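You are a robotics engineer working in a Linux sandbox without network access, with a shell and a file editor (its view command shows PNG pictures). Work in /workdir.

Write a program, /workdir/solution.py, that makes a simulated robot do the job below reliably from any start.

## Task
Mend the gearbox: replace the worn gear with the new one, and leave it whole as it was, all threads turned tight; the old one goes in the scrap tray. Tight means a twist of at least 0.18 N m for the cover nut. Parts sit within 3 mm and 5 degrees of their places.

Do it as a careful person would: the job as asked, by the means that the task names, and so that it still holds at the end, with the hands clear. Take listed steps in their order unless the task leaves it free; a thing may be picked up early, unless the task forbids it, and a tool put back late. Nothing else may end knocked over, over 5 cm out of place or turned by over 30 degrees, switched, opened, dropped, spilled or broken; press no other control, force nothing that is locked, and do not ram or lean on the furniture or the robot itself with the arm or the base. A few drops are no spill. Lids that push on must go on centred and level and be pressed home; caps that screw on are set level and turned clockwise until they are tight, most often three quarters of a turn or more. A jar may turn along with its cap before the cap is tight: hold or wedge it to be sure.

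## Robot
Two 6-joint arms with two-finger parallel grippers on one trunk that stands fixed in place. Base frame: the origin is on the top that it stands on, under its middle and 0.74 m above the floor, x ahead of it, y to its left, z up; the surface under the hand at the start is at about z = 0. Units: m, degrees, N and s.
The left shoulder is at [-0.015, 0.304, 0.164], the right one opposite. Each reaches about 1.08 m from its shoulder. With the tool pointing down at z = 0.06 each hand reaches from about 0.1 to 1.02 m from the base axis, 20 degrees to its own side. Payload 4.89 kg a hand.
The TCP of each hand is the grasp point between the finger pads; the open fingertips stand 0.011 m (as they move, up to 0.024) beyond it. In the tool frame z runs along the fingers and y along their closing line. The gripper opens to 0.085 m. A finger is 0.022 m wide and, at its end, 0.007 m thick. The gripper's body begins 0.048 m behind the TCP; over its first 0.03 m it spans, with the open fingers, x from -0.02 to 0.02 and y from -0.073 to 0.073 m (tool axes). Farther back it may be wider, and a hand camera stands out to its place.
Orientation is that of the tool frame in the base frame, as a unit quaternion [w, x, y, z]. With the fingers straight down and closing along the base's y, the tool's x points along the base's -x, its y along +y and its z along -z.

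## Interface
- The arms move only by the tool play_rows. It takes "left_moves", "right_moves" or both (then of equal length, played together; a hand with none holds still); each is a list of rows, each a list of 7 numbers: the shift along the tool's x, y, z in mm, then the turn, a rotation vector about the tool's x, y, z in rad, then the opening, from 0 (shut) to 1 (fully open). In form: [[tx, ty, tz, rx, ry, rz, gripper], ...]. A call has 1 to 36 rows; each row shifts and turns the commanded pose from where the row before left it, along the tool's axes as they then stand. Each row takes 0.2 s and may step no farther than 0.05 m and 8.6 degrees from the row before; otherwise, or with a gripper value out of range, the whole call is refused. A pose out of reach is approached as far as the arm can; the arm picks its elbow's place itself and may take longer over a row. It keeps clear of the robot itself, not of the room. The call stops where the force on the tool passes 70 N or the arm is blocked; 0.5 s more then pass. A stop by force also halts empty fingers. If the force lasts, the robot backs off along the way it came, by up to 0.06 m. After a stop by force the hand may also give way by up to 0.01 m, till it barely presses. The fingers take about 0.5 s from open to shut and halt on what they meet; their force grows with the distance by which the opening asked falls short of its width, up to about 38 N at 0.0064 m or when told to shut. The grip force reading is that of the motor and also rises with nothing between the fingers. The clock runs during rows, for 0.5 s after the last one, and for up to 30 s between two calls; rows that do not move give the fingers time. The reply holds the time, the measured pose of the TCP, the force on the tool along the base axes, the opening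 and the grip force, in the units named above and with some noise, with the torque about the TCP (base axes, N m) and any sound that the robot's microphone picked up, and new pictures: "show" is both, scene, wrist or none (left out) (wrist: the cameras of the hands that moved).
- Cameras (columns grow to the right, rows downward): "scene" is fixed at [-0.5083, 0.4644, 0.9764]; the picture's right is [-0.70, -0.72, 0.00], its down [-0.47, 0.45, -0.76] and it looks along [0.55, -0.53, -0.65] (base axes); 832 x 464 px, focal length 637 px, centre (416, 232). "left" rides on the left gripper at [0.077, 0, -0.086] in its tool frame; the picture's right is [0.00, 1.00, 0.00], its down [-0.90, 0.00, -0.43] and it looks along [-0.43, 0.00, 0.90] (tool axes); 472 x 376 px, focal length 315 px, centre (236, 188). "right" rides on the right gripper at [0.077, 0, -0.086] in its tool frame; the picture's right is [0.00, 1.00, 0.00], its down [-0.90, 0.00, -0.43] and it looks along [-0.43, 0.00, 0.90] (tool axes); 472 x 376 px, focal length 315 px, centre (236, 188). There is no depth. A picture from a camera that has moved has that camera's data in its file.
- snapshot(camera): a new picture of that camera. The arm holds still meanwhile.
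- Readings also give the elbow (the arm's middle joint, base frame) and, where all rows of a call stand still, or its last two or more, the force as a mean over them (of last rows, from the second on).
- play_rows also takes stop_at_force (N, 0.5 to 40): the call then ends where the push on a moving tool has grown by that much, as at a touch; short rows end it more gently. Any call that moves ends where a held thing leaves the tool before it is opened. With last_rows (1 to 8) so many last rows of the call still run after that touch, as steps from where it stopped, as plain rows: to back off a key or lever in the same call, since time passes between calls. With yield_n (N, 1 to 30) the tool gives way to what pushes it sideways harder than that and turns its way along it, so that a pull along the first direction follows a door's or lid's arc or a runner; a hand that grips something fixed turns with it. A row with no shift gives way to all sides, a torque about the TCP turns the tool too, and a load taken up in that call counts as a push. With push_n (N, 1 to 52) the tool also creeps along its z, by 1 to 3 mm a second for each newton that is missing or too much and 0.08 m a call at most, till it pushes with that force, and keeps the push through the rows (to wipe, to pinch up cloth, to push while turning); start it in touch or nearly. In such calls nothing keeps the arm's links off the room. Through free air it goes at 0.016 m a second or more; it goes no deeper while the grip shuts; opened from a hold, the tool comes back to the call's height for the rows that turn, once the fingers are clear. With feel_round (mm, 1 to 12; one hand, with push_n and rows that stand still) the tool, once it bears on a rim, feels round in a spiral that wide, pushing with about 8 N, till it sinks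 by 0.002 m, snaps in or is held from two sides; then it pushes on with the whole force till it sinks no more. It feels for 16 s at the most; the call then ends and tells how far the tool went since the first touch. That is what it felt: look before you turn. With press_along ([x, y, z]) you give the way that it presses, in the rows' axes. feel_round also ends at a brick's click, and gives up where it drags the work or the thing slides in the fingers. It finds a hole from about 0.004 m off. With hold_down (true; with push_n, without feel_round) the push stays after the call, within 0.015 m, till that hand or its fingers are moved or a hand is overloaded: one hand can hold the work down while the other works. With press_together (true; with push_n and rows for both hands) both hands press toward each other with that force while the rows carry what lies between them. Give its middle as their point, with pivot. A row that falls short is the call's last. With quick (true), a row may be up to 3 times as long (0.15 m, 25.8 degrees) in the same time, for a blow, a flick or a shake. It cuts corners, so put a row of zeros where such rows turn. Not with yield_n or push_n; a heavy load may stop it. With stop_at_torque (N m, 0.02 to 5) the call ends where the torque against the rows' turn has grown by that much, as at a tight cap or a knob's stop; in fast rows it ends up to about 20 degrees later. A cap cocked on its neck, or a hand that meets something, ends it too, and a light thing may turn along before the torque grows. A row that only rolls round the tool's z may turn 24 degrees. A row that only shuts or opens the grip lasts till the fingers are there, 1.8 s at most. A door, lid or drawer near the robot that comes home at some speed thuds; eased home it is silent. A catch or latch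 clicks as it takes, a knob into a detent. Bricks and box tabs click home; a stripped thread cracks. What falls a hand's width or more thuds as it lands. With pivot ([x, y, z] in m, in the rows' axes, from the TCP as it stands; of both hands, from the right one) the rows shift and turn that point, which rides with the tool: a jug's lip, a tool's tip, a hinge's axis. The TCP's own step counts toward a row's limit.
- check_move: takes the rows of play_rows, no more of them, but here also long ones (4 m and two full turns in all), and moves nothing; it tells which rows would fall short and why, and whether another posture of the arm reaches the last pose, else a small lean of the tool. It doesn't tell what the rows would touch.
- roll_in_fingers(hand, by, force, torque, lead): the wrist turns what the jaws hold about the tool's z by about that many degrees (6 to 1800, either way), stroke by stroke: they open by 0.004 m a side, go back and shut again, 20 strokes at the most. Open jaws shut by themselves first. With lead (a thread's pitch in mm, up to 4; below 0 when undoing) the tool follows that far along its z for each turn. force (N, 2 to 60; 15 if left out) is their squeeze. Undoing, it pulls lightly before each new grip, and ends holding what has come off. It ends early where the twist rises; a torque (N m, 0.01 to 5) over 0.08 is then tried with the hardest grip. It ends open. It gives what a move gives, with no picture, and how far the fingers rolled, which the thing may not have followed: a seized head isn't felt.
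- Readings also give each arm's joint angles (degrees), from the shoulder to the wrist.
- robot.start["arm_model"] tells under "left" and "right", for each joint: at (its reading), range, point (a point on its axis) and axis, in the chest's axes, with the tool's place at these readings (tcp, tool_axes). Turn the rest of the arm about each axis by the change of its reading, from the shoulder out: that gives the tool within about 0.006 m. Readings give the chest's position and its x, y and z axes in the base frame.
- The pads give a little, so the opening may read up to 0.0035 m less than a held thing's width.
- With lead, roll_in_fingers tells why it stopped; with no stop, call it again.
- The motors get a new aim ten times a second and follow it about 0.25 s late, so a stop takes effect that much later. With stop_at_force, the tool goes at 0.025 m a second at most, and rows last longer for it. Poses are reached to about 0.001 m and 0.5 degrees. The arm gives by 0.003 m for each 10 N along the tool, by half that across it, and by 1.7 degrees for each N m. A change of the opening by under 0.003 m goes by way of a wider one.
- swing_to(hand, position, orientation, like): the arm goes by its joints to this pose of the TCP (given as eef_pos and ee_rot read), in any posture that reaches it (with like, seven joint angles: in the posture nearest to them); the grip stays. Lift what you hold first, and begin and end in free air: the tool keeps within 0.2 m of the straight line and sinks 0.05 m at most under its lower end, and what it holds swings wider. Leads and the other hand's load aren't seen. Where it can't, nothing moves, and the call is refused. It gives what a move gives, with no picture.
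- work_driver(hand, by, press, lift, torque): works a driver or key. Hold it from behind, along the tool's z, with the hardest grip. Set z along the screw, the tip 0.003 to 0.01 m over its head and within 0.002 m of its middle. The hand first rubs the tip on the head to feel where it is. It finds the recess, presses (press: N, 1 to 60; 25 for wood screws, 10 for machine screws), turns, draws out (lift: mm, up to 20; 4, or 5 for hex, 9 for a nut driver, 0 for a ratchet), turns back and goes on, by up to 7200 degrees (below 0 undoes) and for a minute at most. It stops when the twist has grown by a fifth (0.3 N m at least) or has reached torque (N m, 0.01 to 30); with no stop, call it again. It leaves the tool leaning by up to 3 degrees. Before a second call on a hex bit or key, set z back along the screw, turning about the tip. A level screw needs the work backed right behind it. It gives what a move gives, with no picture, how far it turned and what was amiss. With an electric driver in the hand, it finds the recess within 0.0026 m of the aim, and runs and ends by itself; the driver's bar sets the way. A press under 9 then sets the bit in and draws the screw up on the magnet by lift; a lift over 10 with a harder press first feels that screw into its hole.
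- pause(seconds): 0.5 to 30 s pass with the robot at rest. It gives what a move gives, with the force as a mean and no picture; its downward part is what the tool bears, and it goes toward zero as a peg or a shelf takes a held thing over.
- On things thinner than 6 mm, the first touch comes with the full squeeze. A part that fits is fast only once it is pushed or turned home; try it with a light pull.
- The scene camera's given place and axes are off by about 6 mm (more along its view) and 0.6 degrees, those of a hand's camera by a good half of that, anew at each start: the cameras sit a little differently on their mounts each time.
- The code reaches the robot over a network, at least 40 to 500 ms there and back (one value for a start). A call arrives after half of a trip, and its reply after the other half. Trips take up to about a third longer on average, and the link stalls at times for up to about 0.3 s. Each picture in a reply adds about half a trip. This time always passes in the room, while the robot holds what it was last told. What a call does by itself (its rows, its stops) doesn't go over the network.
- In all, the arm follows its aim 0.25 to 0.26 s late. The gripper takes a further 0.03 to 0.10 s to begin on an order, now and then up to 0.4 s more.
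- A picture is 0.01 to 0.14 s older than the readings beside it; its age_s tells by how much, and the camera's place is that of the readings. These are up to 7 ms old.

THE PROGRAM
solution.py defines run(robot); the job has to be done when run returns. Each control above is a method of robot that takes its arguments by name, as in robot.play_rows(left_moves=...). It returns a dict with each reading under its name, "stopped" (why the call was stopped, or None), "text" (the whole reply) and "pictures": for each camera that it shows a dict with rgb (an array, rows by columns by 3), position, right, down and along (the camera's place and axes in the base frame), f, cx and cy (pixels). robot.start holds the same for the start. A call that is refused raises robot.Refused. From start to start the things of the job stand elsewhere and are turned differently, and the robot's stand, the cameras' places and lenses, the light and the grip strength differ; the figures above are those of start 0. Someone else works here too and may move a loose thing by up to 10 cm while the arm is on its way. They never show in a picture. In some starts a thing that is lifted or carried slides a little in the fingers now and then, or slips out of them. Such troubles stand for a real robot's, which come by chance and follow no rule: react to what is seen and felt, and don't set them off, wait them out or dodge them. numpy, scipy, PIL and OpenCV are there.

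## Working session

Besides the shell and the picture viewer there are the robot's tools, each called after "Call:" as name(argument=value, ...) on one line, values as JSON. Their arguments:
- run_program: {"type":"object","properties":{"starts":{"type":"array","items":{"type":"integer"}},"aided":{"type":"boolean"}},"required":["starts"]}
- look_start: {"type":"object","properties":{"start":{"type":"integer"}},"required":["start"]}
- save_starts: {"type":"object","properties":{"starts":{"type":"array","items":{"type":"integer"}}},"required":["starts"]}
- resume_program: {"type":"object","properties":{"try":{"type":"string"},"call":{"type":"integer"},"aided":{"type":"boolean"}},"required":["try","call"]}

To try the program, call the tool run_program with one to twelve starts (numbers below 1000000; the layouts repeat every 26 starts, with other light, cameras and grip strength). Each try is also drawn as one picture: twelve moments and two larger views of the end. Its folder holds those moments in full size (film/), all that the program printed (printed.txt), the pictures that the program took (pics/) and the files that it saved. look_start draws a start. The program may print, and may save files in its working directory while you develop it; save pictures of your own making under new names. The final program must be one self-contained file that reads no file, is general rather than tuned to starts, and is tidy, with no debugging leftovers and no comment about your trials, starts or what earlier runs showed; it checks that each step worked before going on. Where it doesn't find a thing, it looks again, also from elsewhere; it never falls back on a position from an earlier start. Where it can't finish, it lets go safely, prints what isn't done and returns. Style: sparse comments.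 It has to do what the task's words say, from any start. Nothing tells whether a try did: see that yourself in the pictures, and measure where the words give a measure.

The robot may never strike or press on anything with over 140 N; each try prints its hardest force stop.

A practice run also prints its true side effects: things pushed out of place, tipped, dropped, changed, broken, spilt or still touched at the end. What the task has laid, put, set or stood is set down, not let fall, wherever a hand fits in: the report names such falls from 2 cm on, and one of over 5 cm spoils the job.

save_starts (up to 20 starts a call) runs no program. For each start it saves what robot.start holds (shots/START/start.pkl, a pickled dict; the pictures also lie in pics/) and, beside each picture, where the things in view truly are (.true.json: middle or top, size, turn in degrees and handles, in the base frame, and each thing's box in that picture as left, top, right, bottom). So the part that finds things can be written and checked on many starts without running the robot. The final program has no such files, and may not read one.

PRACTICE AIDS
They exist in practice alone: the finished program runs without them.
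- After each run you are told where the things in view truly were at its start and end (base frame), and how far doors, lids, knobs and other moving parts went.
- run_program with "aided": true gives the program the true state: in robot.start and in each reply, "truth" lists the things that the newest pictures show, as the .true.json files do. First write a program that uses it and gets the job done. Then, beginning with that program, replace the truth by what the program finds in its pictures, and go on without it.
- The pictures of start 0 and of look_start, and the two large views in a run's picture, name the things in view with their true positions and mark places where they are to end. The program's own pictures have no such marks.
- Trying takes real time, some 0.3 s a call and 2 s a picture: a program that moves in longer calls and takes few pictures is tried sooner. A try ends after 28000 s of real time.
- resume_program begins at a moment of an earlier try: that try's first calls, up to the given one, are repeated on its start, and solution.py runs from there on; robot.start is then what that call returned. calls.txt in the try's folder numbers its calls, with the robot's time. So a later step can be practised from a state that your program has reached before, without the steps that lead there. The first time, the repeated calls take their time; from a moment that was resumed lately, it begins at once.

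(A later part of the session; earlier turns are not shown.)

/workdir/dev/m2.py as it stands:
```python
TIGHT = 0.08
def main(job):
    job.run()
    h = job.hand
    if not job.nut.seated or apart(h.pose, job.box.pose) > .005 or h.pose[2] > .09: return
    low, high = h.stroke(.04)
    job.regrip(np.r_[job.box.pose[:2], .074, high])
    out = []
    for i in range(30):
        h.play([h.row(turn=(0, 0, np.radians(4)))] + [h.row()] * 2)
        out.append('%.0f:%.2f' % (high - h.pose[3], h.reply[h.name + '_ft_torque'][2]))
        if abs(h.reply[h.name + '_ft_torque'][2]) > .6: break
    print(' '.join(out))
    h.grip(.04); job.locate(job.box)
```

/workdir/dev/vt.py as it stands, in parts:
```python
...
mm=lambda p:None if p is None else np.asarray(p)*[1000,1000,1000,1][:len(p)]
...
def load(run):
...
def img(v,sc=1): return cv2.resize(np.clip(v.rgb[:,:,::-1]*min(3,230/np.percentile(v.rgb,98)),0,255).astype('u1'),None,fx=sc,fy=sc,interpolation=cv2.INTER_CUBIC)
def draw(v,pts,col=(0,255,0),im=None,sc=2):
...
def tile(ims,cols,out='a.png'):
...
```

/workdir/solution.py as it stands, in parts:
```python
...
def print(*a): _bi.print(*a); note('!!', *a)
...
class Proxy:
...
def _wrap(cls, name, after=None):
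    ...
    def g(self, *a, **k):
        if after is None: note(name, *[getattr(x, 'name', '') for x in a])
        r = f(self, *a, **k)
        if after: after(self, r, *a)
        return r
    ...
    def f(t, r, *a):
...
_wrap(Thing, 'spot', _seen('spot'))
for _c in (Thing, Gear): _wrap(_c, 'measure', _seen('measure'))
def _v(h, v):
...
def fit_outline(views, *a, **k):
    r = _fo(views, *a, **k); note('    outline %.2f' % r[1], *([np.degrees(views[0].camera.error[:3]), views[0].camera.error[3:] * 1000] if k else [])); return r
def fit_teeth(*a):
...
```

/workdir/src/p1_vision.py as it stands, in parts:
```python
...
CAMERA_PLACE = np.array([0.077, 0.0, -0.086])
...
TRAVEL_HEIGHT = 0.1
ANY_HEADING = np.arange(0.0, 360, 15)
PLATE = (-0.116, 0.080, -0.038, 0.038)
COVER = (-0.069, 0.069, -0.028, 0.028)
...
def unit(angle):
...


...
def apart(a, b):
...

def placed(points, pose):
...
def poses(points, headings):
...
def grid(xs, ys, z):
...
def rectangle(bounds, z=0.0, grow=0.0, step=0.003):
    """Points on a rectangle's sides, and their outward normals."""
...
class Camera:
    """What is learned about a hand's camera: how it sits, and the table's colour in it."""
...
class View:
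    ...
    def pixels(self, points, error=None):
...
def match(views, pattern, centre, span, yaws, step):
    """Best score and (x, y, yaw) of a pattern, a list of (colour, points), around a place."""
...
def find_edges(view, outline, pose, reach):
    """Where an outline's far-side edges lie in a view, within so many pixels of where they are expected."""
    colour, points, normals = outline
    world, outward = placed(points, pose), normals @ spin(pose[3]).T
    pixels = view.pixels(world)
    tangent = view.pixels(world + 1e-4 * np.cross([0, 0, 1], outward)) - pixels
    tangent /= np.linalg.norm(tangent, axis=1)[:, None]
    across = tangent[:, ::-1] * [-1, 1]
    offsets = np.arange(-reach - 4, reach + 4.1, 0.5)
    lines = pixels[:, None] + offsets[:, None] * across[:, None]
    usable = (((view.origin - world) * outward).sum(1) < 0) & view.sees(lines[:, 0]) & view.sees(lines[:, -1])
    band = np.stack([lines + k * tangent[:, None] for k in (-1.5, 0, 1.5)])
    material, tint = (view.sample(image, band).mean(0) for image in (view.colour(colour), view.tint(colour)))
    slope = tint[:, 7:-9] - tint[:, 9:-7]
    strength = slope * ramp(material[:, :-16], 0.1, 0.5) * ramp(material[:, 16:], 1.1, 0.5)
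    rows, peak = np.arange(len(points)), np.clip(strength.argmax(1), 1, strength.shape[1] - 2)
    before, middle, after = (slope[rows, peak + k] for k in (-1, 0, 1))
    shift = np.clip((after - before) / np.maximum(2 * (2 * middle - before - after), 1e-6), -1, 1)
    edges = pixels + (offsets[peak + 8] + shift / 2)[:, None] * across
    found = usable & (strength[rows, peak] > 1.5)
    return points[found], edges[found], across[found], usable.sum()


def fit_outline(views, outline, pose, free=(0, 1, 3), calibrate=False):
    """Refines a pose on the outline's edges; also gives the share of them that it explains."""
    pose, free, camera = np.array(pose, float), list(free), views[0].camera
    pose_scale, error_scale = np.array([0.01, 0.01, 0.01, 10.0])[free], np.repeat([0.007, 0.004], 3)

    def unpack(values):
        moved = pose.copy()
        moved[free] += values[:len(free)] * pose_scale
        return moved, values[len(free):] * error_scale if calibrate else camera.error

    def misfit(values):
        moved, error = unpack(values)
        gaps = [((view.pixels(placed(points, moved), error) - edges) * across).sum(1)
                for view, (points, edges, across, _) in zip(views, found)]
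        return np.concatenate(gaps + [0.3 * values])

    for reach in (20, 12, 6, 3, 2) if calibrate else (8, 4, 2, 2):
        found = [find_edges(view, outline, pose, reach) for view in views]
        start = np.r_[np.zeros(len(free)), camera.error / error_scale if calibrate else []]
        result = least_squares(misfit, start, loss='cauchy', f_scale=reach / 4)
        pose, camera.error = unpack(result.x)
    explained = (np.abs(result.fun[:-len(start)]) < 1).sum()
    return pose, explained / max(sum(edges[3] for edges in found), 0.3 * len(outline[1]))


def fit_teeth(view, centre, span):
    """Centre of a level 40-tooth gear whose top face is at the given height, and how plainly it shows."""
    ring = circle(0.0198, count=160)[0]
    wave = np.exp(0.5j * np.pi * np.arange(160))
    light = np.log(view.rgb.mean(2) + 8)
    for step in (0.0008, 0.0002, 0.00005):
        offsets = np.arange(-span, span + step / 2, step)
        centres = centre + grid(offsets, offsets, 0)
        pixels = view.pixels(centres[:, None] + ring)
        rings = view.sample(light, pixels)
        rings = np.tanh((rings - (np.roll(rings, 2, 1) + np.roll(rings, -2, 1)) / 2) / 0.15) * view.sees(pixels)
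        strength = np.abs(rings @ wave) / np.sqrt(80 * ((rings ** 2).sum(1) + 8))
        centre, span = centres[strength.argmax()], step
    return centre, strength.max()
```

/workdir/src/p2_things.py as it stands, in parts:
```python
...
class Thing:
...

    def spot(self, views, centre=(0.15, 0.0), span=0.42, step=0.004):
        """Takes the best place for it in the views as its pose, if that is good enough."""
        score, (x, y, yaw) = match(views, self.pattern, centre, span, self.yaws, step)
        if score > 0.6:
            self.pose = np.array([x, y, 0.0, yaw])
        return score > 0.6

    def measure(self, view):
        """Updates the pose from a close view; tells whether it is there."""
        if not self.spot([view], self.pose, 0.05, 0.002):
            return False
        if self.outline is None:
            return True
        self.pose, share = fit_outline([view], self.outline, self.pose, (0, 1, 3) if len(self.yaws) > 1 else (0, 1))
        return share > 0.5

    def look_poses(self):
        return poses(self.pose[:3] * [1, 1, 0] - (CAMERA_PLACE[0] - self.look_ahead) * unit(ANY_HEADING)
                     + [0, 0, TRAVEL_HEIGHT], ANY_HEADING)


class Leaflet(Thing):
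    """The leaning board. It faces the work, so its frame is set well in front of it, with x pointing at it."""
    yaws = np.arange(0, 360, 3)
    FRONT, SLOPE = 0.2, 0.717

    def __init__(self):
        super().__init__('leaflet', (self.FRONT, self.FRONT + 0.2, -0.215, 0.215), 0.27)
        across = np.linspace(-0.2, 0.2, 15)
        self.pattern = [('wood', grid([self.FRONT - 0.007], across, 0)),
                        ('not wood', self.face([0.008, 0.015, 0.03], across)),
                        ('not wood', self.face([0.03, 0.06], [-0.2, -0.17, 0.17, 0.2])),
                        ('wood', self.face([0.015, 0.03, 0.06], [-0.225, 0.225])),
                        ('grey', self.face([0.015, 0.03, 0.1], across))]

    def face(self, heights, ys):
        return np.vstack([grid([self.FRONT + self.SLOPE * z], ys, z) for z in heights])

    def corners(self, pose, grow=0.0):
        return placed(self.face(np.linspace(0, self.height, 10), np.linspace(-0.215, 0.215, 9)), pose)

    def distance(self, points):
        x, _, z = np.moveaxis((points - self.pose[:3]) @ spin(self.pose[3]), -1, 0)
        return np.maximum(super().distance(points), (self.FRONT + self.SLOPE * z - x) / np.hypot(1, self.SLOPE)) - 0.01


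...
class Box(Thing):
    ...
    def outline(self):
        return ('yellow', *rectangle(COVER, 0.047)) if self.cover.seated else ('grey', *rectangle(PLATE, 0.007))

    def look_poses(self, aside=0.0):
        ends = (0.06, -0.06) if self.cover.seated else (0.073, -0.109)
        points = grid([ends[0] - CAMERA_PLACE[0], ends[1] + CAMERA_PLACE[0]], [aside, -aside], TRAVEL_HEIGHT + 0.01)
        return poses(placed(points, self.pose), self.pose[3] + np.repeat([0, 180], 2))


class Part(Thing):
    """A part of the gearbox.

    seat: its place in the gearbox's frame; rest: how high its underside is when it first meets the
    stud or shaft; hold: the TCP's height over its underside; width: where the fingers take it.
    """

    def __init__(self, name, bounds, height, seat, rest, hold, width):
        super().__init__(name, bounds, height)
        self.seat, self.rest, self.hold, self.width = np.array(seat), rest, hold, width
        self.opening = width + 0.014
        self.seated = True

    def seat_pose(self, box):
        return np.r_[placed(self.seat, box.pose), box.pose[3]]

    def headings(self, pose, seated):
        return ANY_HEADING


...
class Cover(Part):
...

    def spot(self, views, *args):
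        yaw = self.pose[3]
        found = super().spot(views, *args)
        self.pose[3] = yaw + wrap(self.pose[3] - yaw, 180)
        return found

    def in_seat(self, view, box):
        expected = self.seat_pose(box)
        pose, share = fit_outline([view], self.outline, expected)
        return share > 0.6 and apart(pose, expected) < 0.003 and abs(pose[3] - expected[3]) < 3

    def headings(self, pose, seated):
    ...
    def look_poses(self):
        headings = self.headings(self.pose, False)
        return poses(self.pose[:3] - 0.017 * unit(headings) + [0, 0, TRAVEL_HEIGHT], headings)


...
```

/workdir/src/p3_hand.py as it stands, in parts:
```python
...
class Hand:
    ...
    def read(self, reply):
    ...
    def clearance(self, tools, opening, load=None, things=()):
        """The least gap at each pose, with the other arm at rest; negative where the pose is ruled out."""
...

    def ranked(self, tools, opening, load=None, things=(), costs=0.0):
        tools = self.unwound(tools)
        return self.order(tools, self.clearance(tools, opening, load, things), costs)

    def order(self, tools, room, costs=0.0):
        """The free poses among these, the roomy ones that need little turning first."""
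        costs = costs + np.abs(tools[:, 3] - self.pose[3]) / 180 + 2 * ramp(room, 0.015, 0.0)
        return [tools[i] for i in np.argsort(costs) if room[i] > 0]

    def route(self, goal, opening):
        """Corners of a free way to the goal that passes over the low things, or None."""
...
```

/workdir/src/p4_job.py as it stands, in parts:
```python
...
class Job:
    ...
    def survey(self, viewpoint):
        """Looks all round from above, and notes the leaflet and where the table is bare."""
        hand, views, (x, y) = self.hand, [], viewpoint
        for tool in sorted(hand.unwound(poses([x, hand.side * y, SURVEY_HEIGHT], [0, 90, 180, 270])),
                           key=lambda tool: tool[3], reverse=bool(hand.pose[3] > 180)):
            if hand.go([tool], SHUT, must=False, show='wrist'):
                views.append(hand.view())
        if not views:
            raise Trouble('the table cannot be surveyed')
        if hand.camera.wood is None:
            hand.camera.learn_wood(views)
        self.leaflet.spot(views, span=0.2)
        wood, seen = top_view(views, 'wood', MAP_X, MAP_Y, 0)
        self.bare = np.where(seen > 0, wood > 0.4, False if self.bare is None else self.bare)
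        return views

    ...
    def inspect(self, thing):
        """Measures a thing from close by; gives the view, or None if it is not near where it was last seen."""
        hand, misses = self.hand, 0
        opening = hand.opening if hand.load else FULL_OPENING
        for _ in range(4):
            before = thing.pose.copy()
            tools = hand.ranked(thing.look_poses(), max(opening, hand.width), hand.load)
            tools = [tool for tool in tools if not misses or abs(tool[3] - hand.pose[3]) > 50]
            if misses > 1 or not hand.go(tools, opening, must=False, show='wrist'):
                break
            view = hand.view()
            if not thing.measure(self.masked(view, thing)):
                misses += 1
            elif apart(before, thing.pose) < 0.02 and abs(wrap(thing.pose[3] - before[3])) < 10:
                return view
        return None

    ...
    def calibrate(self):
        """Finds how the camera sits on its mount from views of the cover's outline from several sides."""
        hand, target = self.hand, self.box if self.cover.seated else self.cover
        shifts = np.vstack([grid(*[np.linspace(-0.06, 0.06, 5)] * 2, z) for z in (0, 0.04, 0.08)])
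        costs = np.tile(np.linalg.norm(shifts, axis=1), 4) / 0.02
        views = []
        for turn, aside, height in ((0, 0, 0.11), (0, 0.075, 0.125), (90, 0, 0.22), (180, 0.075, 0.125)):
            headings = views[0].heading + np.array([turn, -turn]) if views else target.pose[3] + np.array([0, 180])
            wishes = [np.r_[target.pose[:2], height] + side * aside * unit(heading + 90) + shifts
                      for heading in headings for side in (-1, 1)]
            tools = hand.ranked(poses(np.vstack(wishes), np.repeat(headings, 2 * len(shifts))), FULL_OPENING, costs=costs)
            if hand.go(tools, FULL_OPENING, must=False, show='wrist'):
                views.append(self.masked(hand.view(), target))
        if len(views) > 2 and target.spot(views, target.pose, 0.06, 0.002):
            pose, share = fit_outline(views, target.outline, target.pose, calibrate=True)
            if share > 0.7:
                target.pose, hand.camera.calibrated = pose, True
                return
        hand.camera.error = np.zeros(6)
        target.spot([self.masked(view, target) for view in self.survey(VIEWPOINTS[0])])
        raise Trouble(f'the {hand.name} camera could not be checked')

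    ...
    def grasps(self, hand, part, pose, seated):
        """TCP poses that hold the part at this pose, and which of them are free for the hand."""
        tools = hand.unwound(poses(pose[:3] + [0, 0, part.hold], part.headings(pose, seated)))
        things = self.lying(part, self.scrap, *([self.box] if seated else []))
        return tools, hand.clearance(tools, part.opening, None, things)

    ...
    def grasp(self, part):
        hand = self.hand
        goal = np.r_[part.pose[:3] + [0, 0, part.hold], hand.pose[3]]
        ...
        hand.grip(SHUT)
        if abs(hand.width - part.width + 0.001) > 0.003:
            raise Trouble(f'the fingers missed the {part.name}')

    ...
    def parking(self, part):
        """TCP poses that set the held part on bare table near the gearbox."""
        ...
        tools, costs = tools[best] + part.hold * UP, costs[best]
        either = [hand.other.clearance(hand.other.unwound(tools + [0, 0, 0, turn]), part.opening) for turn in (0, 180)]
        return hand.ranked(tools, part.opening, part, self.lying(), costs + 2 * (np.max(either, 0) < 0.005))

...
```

```bash
cd /workdir; grep -v -E '^ +#.* r(1|2|14|15) +\[' runs/015_start46/trace.txt | cut -c1-170 | head -120; echo; sed -n 1,60p runs/015_start33/trace.txt | cut -c1-150 | grep -v '#'
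```

```text
== STEP get_ready after call 0 clock 0
   #1 2s l r4  [567.4 180.5 380.4] az-179.9 t0.1 F [0.2, -0.1, 0.3] T 0.01 w84.9 
use right
   #4 5s l r9  [270.7   1.3 421. ] az-179.9 t0.1 F [-0.1, 0.5, -0.8] T 0.0 w84.9 
   #5 8s l r13  [ -8.  158.8 705. ] az-179.9 t0.3 F [0.1, 0.2, -0.3] T 0.02 w84.9 
survey 
   #7 12s r r14 show=wrist [160.1  59.1 378.6] az90.0 t0.2 F [-0.1, -0.2, 0.2] T 0.01 w0.0 
   #9 15s r r13 show=wrist [160.   60.5 380.5] az180.0 t0.3 F [0.0, 0.2, 0.9] T 0.01 w0.0 
   #11 18s r r13 show=wrist [159.5  60.5 380.1] az-89.8 t0.2 F [0.0, 0.1, 0.0] T 0.0 w0.0 
   #13 22s r r13 show=wrist [159.5  60.  380.1] az-0.3 t0.5 F [-1.1, 0.4, -0.9] T 0.01 w0.0 
    match 0.80
  > spot leaflet True [158.  40.   0. 348.] err [ 6.8 18.6] -3.0
    match 0.91
  > spot gearbox True [222. -36.   0. 270.] err [-2.3 -1. ] -1.0
    match 0.89
  > spot scrap tray True [ 190. -212.    0.   84.] err [ 3. -2.] 176.0
    match 0.91
  > spot new gear True [ 90. 208.   0.   0.] err [0. 0.] -118.0
== STEP take_off cover nut after call 13 clock 21.9
approach cover nut 
use right
calibrate
   #15 29s r r13 show=wrist [223.3 -34.7 110.6] az-89.8 t0.2 F [0.3, 0.3, 0.4] T -0.03 w84.8 
   #17 31s r r3 show=wrist [297.  -36.3 125.2] az-89.7 t0.4 F [-0.1, -0.9, -0.6] T 0.0 w84.8 
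   #19 34s r r13 show=wrist [220.8  -4.2 219.4] az0.2 t0.5 F [0.1, 0.1, 0.1] T 0.01 w84.8 
   #21 42s r r35 show=wrist [296.9 -36.7 123.2] az90.3 t0.3 F [0.1, 0.0, -0.3] T 0.03 w84.8 
    match 0.77
  > spot gearbox True [226. -26.   0. 270.] err [1.7 9. ] -1.0
    outline 0.99 [-0.5 -0.   0.4] [ 2.6 -4.4  0.9]
locate gearbox
   #23 45s r r3 show=wrist [223.5 -52.4 109.4] az90.4 t0.2 F [0.6, -0.4, 0.1] T 0.0 w84.8 
    match 0.76
  > spot gearbox True [224.2 -41.5   0.  270. ] err [-0.1 -6.5] -1.0
    outline 0.89
  > measure gearbox True [224.4 -34.3   0.  270.3] err [0.1 0.7] -0.7
   #25 46s r r3  [224.1 -33.7  96.7] az89.8 t0.1 F [0.6, -0.2, 0.0] T 0.0 w40.3 
grasp cover nut
   #26 47s r r1 stop_at=6 [225.  -34.8  82.2] az89.8 t0.1 F [0.8, -1.4, -0.8] T -0.04 w40.3 
unscrew
   #40 63s r r4  [224.2 -35.2  75.8] az30.2 t0.2 F [0.46, -3.32, -4.94] T 0.04 w23.9 
   #47 76s r r4  [224.2 -34.7  76.1] az30.0 t0.5 F [3.34, -2.3, -5.25] T 0.02 w23.7 
   #54 88s r r4  [223.8 -33.7  76.9] az29.9 t0.2 F [3.15, 1.0, -5.23] T -0.04 w23.8 
   #61 101s r r4  [224.3 -34.4  77.8] az30.2 t0.1 F [1.09, -2.83, -4.81] T 0.0 w23.0 
   #68 113s r r4  [224.1 -34.2  78.2] az29.9 t0.2 F [2.35, 0.27, -8.22] T 0.0 w23.5 
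   #75 126s r r4  [225.3 -33.7  79.7] az30.0 t0.4 F [2.5, 0.09, -6.31] T -0.03 w23.9 
   #85 141s r r4  [225.1 -33.7  82.3] az30.0 t0.3 F [-0.31, 0.28, 0.04] T 0.03 w23.9 
lift cover nut
   #86 142s r r1 stop_at=9 [225.6 -33.1  97.8] az30.0 t0.2 F [0.0, -0.2, -0.7] T 0.0 w23.9 
park cover nut
set_down cover nut 
   #88 146s r r8  [133.9 -41.5  46.4] az30.0 t0.3 F [0.6, 0.5, -0.9] T -0.03 w23.9 
   #89 150s r r14 push_n=4.0 [134.2 -42.   28.7] az30.0 t0.3 F [-0.02, 0.13, -0.03] T 0.01 w23.9 
   #90 152s r r7 push_n=4.0 [134.4 -41.5  27.3] az30.0 t0.3 F [-0.37, -0.67, 3.26] T 0.0 w23.7 
== STEP take_off cover after call 91 clock 152.8
approach cover 
use right
locate gearbox
   #93 157s r r18 show=wrist [223.4 -18.5 110.6] az-89.8 t0.1 F [-0.2, -0.6, 0.6] T 0.01 w84.9 
    match 0.76
  > spot gearbox True [224.4 -28.3   0.   90. ] err [0.4 5.7] -180.0
    outline 1.00
  > measure gearbox True [224.2 -35.2   0.   90.2] err [ 0.2 -1.2] -179.8
   #95 158s r r2 show=wrist [224.6 -18.4 110.4] az-89.8 t0.1 F [0.3, 0.4, -0.1] T 0.0 w84.9 
    match 0.77
  > spot gearbox True [224.2 -29.2   0.   90. ] err [0.2 4.8] -180.0
    outline 1.00
  > measure gearbox True [224.1 -35.1   0.   90.2] err [ 0.1 -1.1] -179.8
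   #97 160s r r3  [223.4 -35.1  77. ] az-89.8 t0.1 F [0.3, -0.1, -0.4] T 0.01 w70.2 
grasp cover
   #98 161s r r1 stop_at=6 [225.4 -35.2  62.3] az-89.8 t0.1 F [0.1, 0.0, 0.6] T -0.06 w70.2 
lift cover
   #101 165s r r1 stop_at=9 [223.4 -34.5  75.4] az-89.7 t0.1 F [-0.3, 1.6, 0.6] T -0.02 w55.7 
park cover
set_down cover 
   #103 170s r r10  [90.  85.9 42.4] az-60.0 t0.1 F [0.4, 0.4, -0.7] T 0.03 w55.7 
   #104 173s r r14 push_n=4.0 [90.5 85.8 24.1] az-60.1 t0.1 F [-0.15, 0.06, -0.16] T 0.01 w55.7 
   #105 175s r r6 push_n=4.0 [90.6 85.8 24.1] az-60.1 t0.1 F [-0.48, -0.6, 3.59] T -0.03 w55.7 
== STEP take_off idler after call 106 clock 175.9
approach idler 
use right
locate gearbox
   #108 178s r r8 show=wrist [223.4 -64.6 109.7] az-89.6 t0.3 F [-0.2, -0.8, -0.2] T 0.0 w85.0 
    match 0.84
  > spot gearbox True [224.1 -31.1   0.  270. ] err [0.1 2.9] 0.0
    outline 0.54
  > measure gearbox True [225.3 -27.7   0.  270.2] err [1.3 6.3] 0.2
   #110 180s r r2 show=wrist [225.6 -24.5 108.8] az-90.0 t0.2 F [0.5, -0.7, -0.4] T -0.02 w85.0 
    match 0.89
  > spot gearbox True [223.3 -35.7   0.  270. ] err [-0.7 -1.7] 0.0
    outline 0.47
  > measure gearbox False [225.3 -29.1   0.  270.2] err [1.3 4.9] 0.2
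   #112 186s r r24 show=wrist [226.1   1.4 112. ] az89.9 t0.2 F [0.6, 0.5, 0.4] T 0.0 w85.0 
    match 0.79
  > spot gearbox True [225.3 -35.1   0.  270. ] err [ 1.3 -1.1] 0.0
    outline 0.52
  > measure gearbox True [225.1 -33.7   0.  270.1] err [1.1 0.3] 0.1
   #114 188s r r3  [225.  -34.7  81.9] az90.5 t0.4 F [0.4, -0.1, -0.4] T -0.03 w26.2 
grasp idler
   #115 189s r r1 stop_at=6 [224.7 -33.5  68. ] az90.5 t0.4 F [0.1, 0.0, -0.3] T 0.01 w26.2 
   #116 191s r r8 push_n=3 [224.4 -32.9  60.2] az90.5 t0.3 F [-0.02, 0.15, 0.04] T -0.01 w26.2 
   #117 192s r r3 push_n=3 [224.5 -32.9  59.8] az90.5 t0.3 F [-0.51, -0.6, 2.67] T -0.01 w26.2 
lift idler
   #119 196s r r2 stop_at=9 [224.3 -33.2  92.5] az90.5 t0.3 F [0.2, -0.8, 0.5] T -0.01 w15.8 
park idler
set_down idler 
!! Trouble: the right hand has no free way.
recover
   #120 205s r r1 stop_at=9 [224.4 -33.1 100. ] az90.5 t0.3 F [-0.2, 0.3, 0.1] T -0.03 w15.8 
park idler
set_down idler 
!! Trouble: the right hand has no free way.
recover
park idler
set_down idler 
!! Trouble: the right hand has no free way.
recover
park idler
set_down idler 
!! Trouble: the right hand has no free way.
recover

== STEP get_ready after call 0 clock 0
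use left
survey 
    match 0.71
  > spot leaflet True [ 66. -12.   0. 180.]
    match 0.83
  > spot gearbox True [126.  24.   0. 105.] err [ 2.3 -0.2] -2.0
    match 0.93
  > spot scrap tray True [ 26. 224.   0.  24.] err [ 3. -3.] -90.0
    match 0.87
  > spot new gear True [  18. -240.    0.    0.] err [2. 1.] -102.0
== STEP take_off cover nut after call 13 clock 23.3
approach cover nut 
use left
calibrate
    match 0.87
  > spot gearbox True [122.  22.   0. 110.] err [-1.7 -2.2] 3.0
    outline 0.99 [-0.5 -0.1 -0.4] [-1.9  1.6 -0.1]
locate gearbox
    match 0.60
  > spot gearbox True [127.9  18.1   0.  285. ] err [ 4.2 -6.1] 178.0
    outline 0.97
  > measure gearbox True [124.2  24.8   0.  287. ] err [0.4 0.5] -180.0
    match 0.58
  > spot gearbox False [124.2  24.8   0.  287. ] err [0.4 0.5] -180.0
  > measure gearbox False [124.2  24.8   0.  287. ] err [0.4 0.5] -180.0
survey 
    match 0.72
  > spot leaflet True [ 62.  -8.   0. 180.] err [-3.5 -2.2] -1.0
    match 0.95
  > spot gearbox True [126.  24.   0. 105.] err [ 2.3 -0.2] -2.0
    match 0.61
  > spot gearbox True [128.  18.   0. 285.] err [ 4.3 -6.2] 178.0
    outline 0.98
  > measure gearbox True [124.3  24.7   0.  287.1] err [0.6 0.5] -179.9
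    match 0.54
  > spot gearbox False [124.3  24.7   0.  287.1] err [0.6 0.5] -179.9
  > measure gearbox False [124.3  24.7   0.  287.1] err [0.6 0.5] -179.9
survey 
```

```bash
cd /workdir/dev && cat >> vt.py <<'EOF'
def restore(d,k,j=None,s=0):
    j=Job(types.SimpleNamespace(start=d['start'])); st=d['states'][k][3]
    j.hands.sort(key=lambda h:st['order'].index(h.name)); j.bare=st['bare']; j.undone=st['undone']
    for h in j.hands: vars(h.camera).update(st['cams'][h.name])
    for t in (j.leaflet,j.box,j.scrap,*j.parts):
        t.pose,se=st['things'][t.name]
        if se is not None: t.seated=se
    return j
EOF
cat > t11.py <<'EOF'
from vt import *
d,V=load('015_start46'); j=restore(d,3); ims=[]
P=np.array([.2240,-.0345,0,270.0])
for v in V[-3:]:
    out=j.box.outline; f=find_edges(v,out,P,4)
    im=draw(v,v.pixels(placed(out[1],P)),(255,0,0)); draw(v,f[1],(0,255,0),im); ims.append(im[:620,220:720])
    print(len(f[0]),f[3],fit_outline([v],out,P))
tile(ims,3)
j.idler.seated=False; h=j.hand; h.pose=np.array([.2244,-.0331,.1,90.5]); h.width=.0158; h.load=j.idler
t=time.time(); T=j.parking(j.idler); print(time.time()-t)
for g in T[:8]: print(mm(g),h.route(g,.0158) is not None, h.clearance(np.array([g,np.r_[g[:2],.1,g[3]],h.pose]),.0158,h.load)*1000)
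EOF
python3 t11.py
```

```text
143 155 (array([  0.2,  -0. ,   0. , 270.2]), np.float64(0.535483870967742))
170 180 (array([  0.2,  -0. ,   0. , 270.2]), np.float64(0.4722222222222222))
161 180 (array([  0.2,  -0. ,   0. , 270.1]), np.float64(0.5222222222222223))
1.281836986541748
[ 85. -95.  32.  90.] False [ 19.  -53.1  53.3]
[ 75. -90.  32.  90.] False [ 22.2 -50.6  53.3]
[ 70. -85.  32.  90.] False [ 24.1 -46.3  53.3]
[ 80. -85.  32.  90.] False [ 28.2 -43.7  53.3]
[305. 110.  32.  90.] True [37.5 71.  53.3]
[ 85. -95.  32. 120.] False [ 18.  -53.1  53.3]
[ 65. -90.  32.  90.] False [ 20.8 -53.2  53.3]
[ 90. -95.  32.  90.] False [ 20.  -51.4  53.3]
```

View /workdir/dev/a.png

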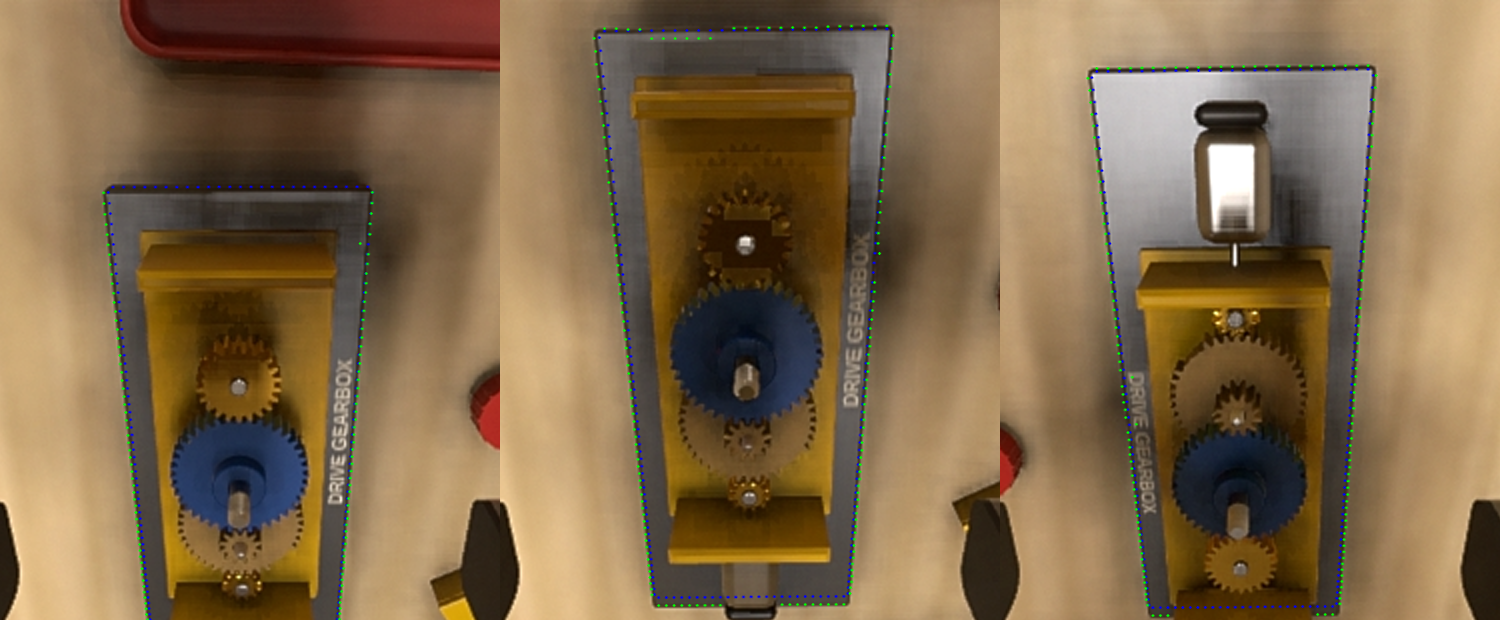

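```bash
cd /workdir && python3 - <<'EOF'
p='/workdir/src/p1_vision.py'; s=open(p).read()
s=s.replace("    return points[found], edges[found], across[found], usable.sum()\n","    return points[found], normals[found], edges[found], across[found], usable.sum()\n")
i=s.index("def fit_outline"); j=s.index("def fit_teeth")
s=s[:i]+'''def fit_outline(views, outline, pose, free=(0, 1, 3), calibrate=False):
    """Refines a pose on the outline's edges; also tells how well they bear it out, from 0 to 1."""
    pose, free, camera = np.array(pose, float), list(free), views[0].camera
    pose_scale, error_scale = np.array([0.01, 0.01, 0.01, 10.0])[free], np.repeat([0.007, 0.004], 3)

    def unpack(values):
        moved = pose.copy()
        moved[free] += values[1:1 + len(free)] * pose_scale
        return moved, values[1 + len(free):] * error_scale if calibrate else camera.error

    def misfit(values):
        moved, error = unpack(values)
        swell = 0.0002 * values[0]
        gaps = [((view.pixels(placed(points + swell * normals, moved), error) - edges) * across).sum(1)
                for view, (points, normals, edges, across, _) in zip(views, found)]
        return np.concatenate(gaps + [0.3 * values])

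    for reach in (20, 12, 6, 4, 3) if calibrate else (10, 5, 3, 3):
        found = [find_edges(view, outline, pose, reach) for view in views]
        start = np.r_[np.zeros(1 + len(free)), camera.error / error_scale if calibrate else []]
        result = least_squares(misfit, start, loss='cauchy', f_scale=reach / 6)
        pose, camera.error = unpack(result.x)
    good = np.vstack([edges[1] for edges in found])[np.abs(result.fun[:-len(start)]) < 1]
    support = (good[:, :2] ** 2).sum(0) / (0.4 * (outline[2][:, :2] ** 2).sum(0))
    return pose, min(len(good) / max(sum(edges[4] for edges in found), 1), *support)


'''+s[j:]
open(p,'w').write(s)

p='/workdir/src/p2_things.py'; s=open(p).read()
i=s.index("    def spot(self, views, centre"); j=s.index("class Leaflet")
s=s[:i]+'''    def spot(self, views, span=0.42, near=False):
        """Takes the best place for it in the views as its pose, if that is good enough."""
        centre, step, yaws = (0.15, 0.0), 0.004, self.yaws
        if near:
            centre, step, yaws = self.pose, 0.002, self.pose[3] + (np.arange(-30, 31, 3) if len(yaws) > 1 else np.zeros(1))
        score, (x, y, yaw) = match(views, self.pattern, centre, span, yaws, step)
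        if score > 0.6:
            self.pose = np.array([x, y, 0.0, yaw])
        return score > 0.6

    def measure(self, view):
        """Updates the pose from a close view; tells whether it is there."""
        for searching in (False, True):
            if searching and not self.spot([view], 0.05, near=True):
                break
            pose, fit = fit_outline([view], self.outline, self.pose, (0, 1, 3) if len(self.yaws) > 1 else (0, 1))
            if fit > 0.6:
                self.pose = pose
                return True
        return False

    def look_poses(self):
        return poses(self.pose[:3] * [1, 1, 0] - (CAMERA_PLACE[0] - self.look_ahead) * unit(ANY_HEADING)
                     + [0, 0, TRAVEL_HEIGHT], ANY_HEADING)

    def poses_across(self, along, half_width, height):
        """Looks with the camera just inside one long edge, so that all four edges show against what is below."""
        aside = CAMERA_PLACE[0] - half_width + 0.01
        points = np.vstack([grid([along], [-aside, aside], z) for z in (height, height + 0.04)])
        return poses(placed(points, self.pose), self.pose[3] + np.array([90, -90, 90, -90]))


'''+s[j:]
s=s.replace("""    def look_poses(self):
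        return poses(self.pose[:3] + [0, 0, 0.17], ANY_HEADING)
""","""    def measure(self, view):
        return self.spot([view], 0.1, near=True)

    def look_poses(self):
        return poses(self.pose[:3] + [0, 0, 0.14], ANY_HEADING)
""")
i=s.index("    def look_poses(self, aside"); j=s.index("class Part(")
s=s[:i]+'''    def look_poses(self):
        return self.poses_across(0.01, COVER[3] if self.cover.seated else PLATE[3], 0.14)


'''+s[j:]
s=s.replace("""    def spot(self, views, *args):
        yaw = self.pose[3]
        found = super().spot(views, *args)
""","""    def spot(self, views, span=0.42, near=False):
        yaw = self.pose[3]
        found = super().spot(views, span, near)
""")
s=s.replace("""        headings = self.headings(self.pose, False)
        return poses(self.pose[:3] - 0.017 * unit(headings) + [0, 0, TRAVEL_HEIGHT], headings)
""","""        return self.poses_across(0, COVER[3], 0.11)
""")
s=s.replace("""        pose, share = fit_outline([view], self.outline, expected)
        return share > 0.6""","""        pose, fit = fit_outline([view], self.outline, expected)
        return fit > 0.6""")
s=s.replace("*rectangle(PLATE, 0.007))","*rectangle(PLATE, 0.008, 0.0004))")
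open(p,'w').write(s)

p='/workdir/src/p3_hand.py'; s=open(p).read()
s=s.replace('''    def ranked(self''','''    def room(self, tools, opening, load=None, things=()):
        """The least gap at each pose and on the way down to it."""
        above = np.maximum(tools, [-np.inf, -np.inf, TRAVEL_HEIGHT, -np.inf])
        return np.minimum(self.clearance(tools, opening, load, things), self.clearance(above, opening, load))

    def ranked(self''')
s=s.replace("self.order(tools, self.clearance(tools, opening, load, things), costs)","self.order(tools, self.room(tools, opening, load, things), costs)")
s=s.replace("for i in np.argsort(costs) if","for i in np.argsort(costs, kind='stable') if")
open(p,'w').write(s)

p='/workdir/src/p4_job.py'; s=open(p).read()
s=s.replace("hand.clearance(tools, part.opening, None, things)","hand.room(tools, part.opening, None, things)")
s=s.replace("hand.other.clearance(","hand.other.room(")
s=s.replace("target.spot(views, target.pose, 0.06, 0.002)","target.spot(views, 0.06, near=True)")
s=s.replace("""            pose, share = fit_outline(views, target.outline, target.pose, calibrate=True)
            if share > 0.7:""","""            pose, fit = fit_outline(views, target.outline, target.pose, calibrate=True)
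            if fit > 0.7:""")
s=s.replace("part.width + 0.001) > 0.003","part.width + 0.001) > 0.004")
s=s.replace("self.leaflet.spot(views, span=0.2)","self.leaflet.spot(views, 0.2)")
s=s.replace("elif apart(before, thing.pose) < 0.02 and","elif apart(before, thing.pose) < 0.012 and")
open(p,'w').write(s)
p='/workdir/dev/logger.py'; s=open(p).read()
s=s.replace("for _c in (Thing, Gear): _wrap","for _c in (Thing, Gear, Tray): _wrap").replace("if after: after(self, r, *a)","if after: after(self, r, *a)")
s=s.replace("*([np.degrees(views[0].camera.error[:3]), views[0].camera.error[3:] * 1000] if k else [])","*(['CAL', np.degrees(views[0].camera.error[:3]).round(2).tolist(), views[0].camera.error[3:] * 1000] if k else [])")
open(p,'w').write(s)
EOF
./mk.sh dev/m2.py; cd dev; cat > t11.py <<'EOF'
from vt import *
import vt
ls=least_squares
def l2(*a,**k):
    r=ls(*a,**k); l2.x=r.x; return r
vt.least_squares=l2
for r in ('015_start46','015_start33'):
    d,V=load(r); j=restore(d,1); c=Camera(); c.wood=V[0].camera.wood
    W=V[4:8]
    for v in V: v.camera=c
    j.box.spot(W,.06,near=True)
    p,f=fit_outline(W,j.box.outline,j.box.pose,calibrate=True); print(mm(p),f,np.degrees(c.error[:3]),c.error[3:]*1000,'swell',l2.x[0]*.2)
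    for v in V[4:13]:
        if v.tool[2]>.3 if hasattr(v,'tool') else v.e['tool'][2]>.3: continue
        j.cover.seated=v.n<100 or '33' in r
        q,f=fit_outline([v],j.box.outline,p); print('  ',v.n,mm(q-p),'%.2f %.2f'%(f,l2.x[0]*.2))
EOF
python3 t11.py
```

```text
1206 solution.py
[224.4 -35.7   0.  270.7] 0.9814814814814815 [-0.4  0.3  0.1] [ 1.4 -3.9  1.7] swell -0.19406006796411654
   15 [-0.   0.2  0.  -0. ] 1.00 -0.20
   17 [ 0.3 -0.3  0.  -0. ] 0.39 -0.00
   19 [ 0.3 -0.1  0.   0. ] 0.94 0.10
   21 [ 0.1  0.5  0.  -0.1] 0.26 0.00
   23 [-0.3  1.1  0.  -0. ] 0.97 -0.17
   93 [ 0.1  0.8  0.  -0.2] 1.00 -0.18
   95 [ 0.   0.9  0.  -0.2] 1.00 -0.18
   108 [-0.2  5.1  0.  -0.2] 0.91 0.15
   110 [-0.   4.4  0.  -0.2] 0.91 0.16
[124.2  24.2   0.  107.2] 0.9890510948905109 [-0.4  0.  -0.4] [-2.6  2.   0.7] swell -0.14180987536920284
   15 [ 0. -0.  0. -0.] 1.00 -0.14
   17 [ 0.2 -0.1  0.   0. ] 0.13 0.00
   19 [0.  0.  0.  0.1] 0.96 -0.13
   21 [ 0.1  0.1  0.  -0. ] 0.39 0.00
   23 [-0.1  0.1  0.  -0. ] 1.00 -0.18
   25 [-0.1 -0.1  0.  -0. ] 1.00 -0.08
```

```bash
cd /workdir/dev && cat > t12.py <<'EOF'
from vt import *
def show(v,out,P,reach=4,sc=2):
    f=find_edges(v,out,P,reach); px=v.pixels(placed(f[0],P)); res=((f[2]-px)*f[3]).sum(1)
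    im=img(v,sc)
    for p,a,r in zip(px,f[3],res):
        q=(p+.5)*sc-.5; cv2.line(im,tuple(q.round().astype(int)),tuple((q+a*r*20).round().astype(int)),(0,255,0),1)
    return im
if __name__=='__main__':
    d,V=load('015_start46'); j=restore(d,1); c=Camera(); c.wood=V[0].camera.wood; W=V[4:8]
    for v in V: v.camera=c
    p,f=fit_outline(W,j.box.outline,j.box.pose,calibrate=True)
    ims=[show(v,j.box.outline,p)[:600] for v in V[4:9]]
    j.cover.seated=False; ims.append(show(V[12],j.box.outline,p,10)[:600])
    tile([cv2.resize(i,None,fx=.75,fy=.75,interpolation=cv2.INTER_AREA) for i in ims],2)
    print([ (v.n,v.e['pic'].get('age_s')) for v in V[4:13]])
EOF
python3 t12.py
```

```text
[(15, 0.048), (17, 0.052), (19, 0.024), (21, 0.032), (23, 0.046), (93, 0.041), (95, 0.055), (108, 0.026), (110, 0.03)]
```

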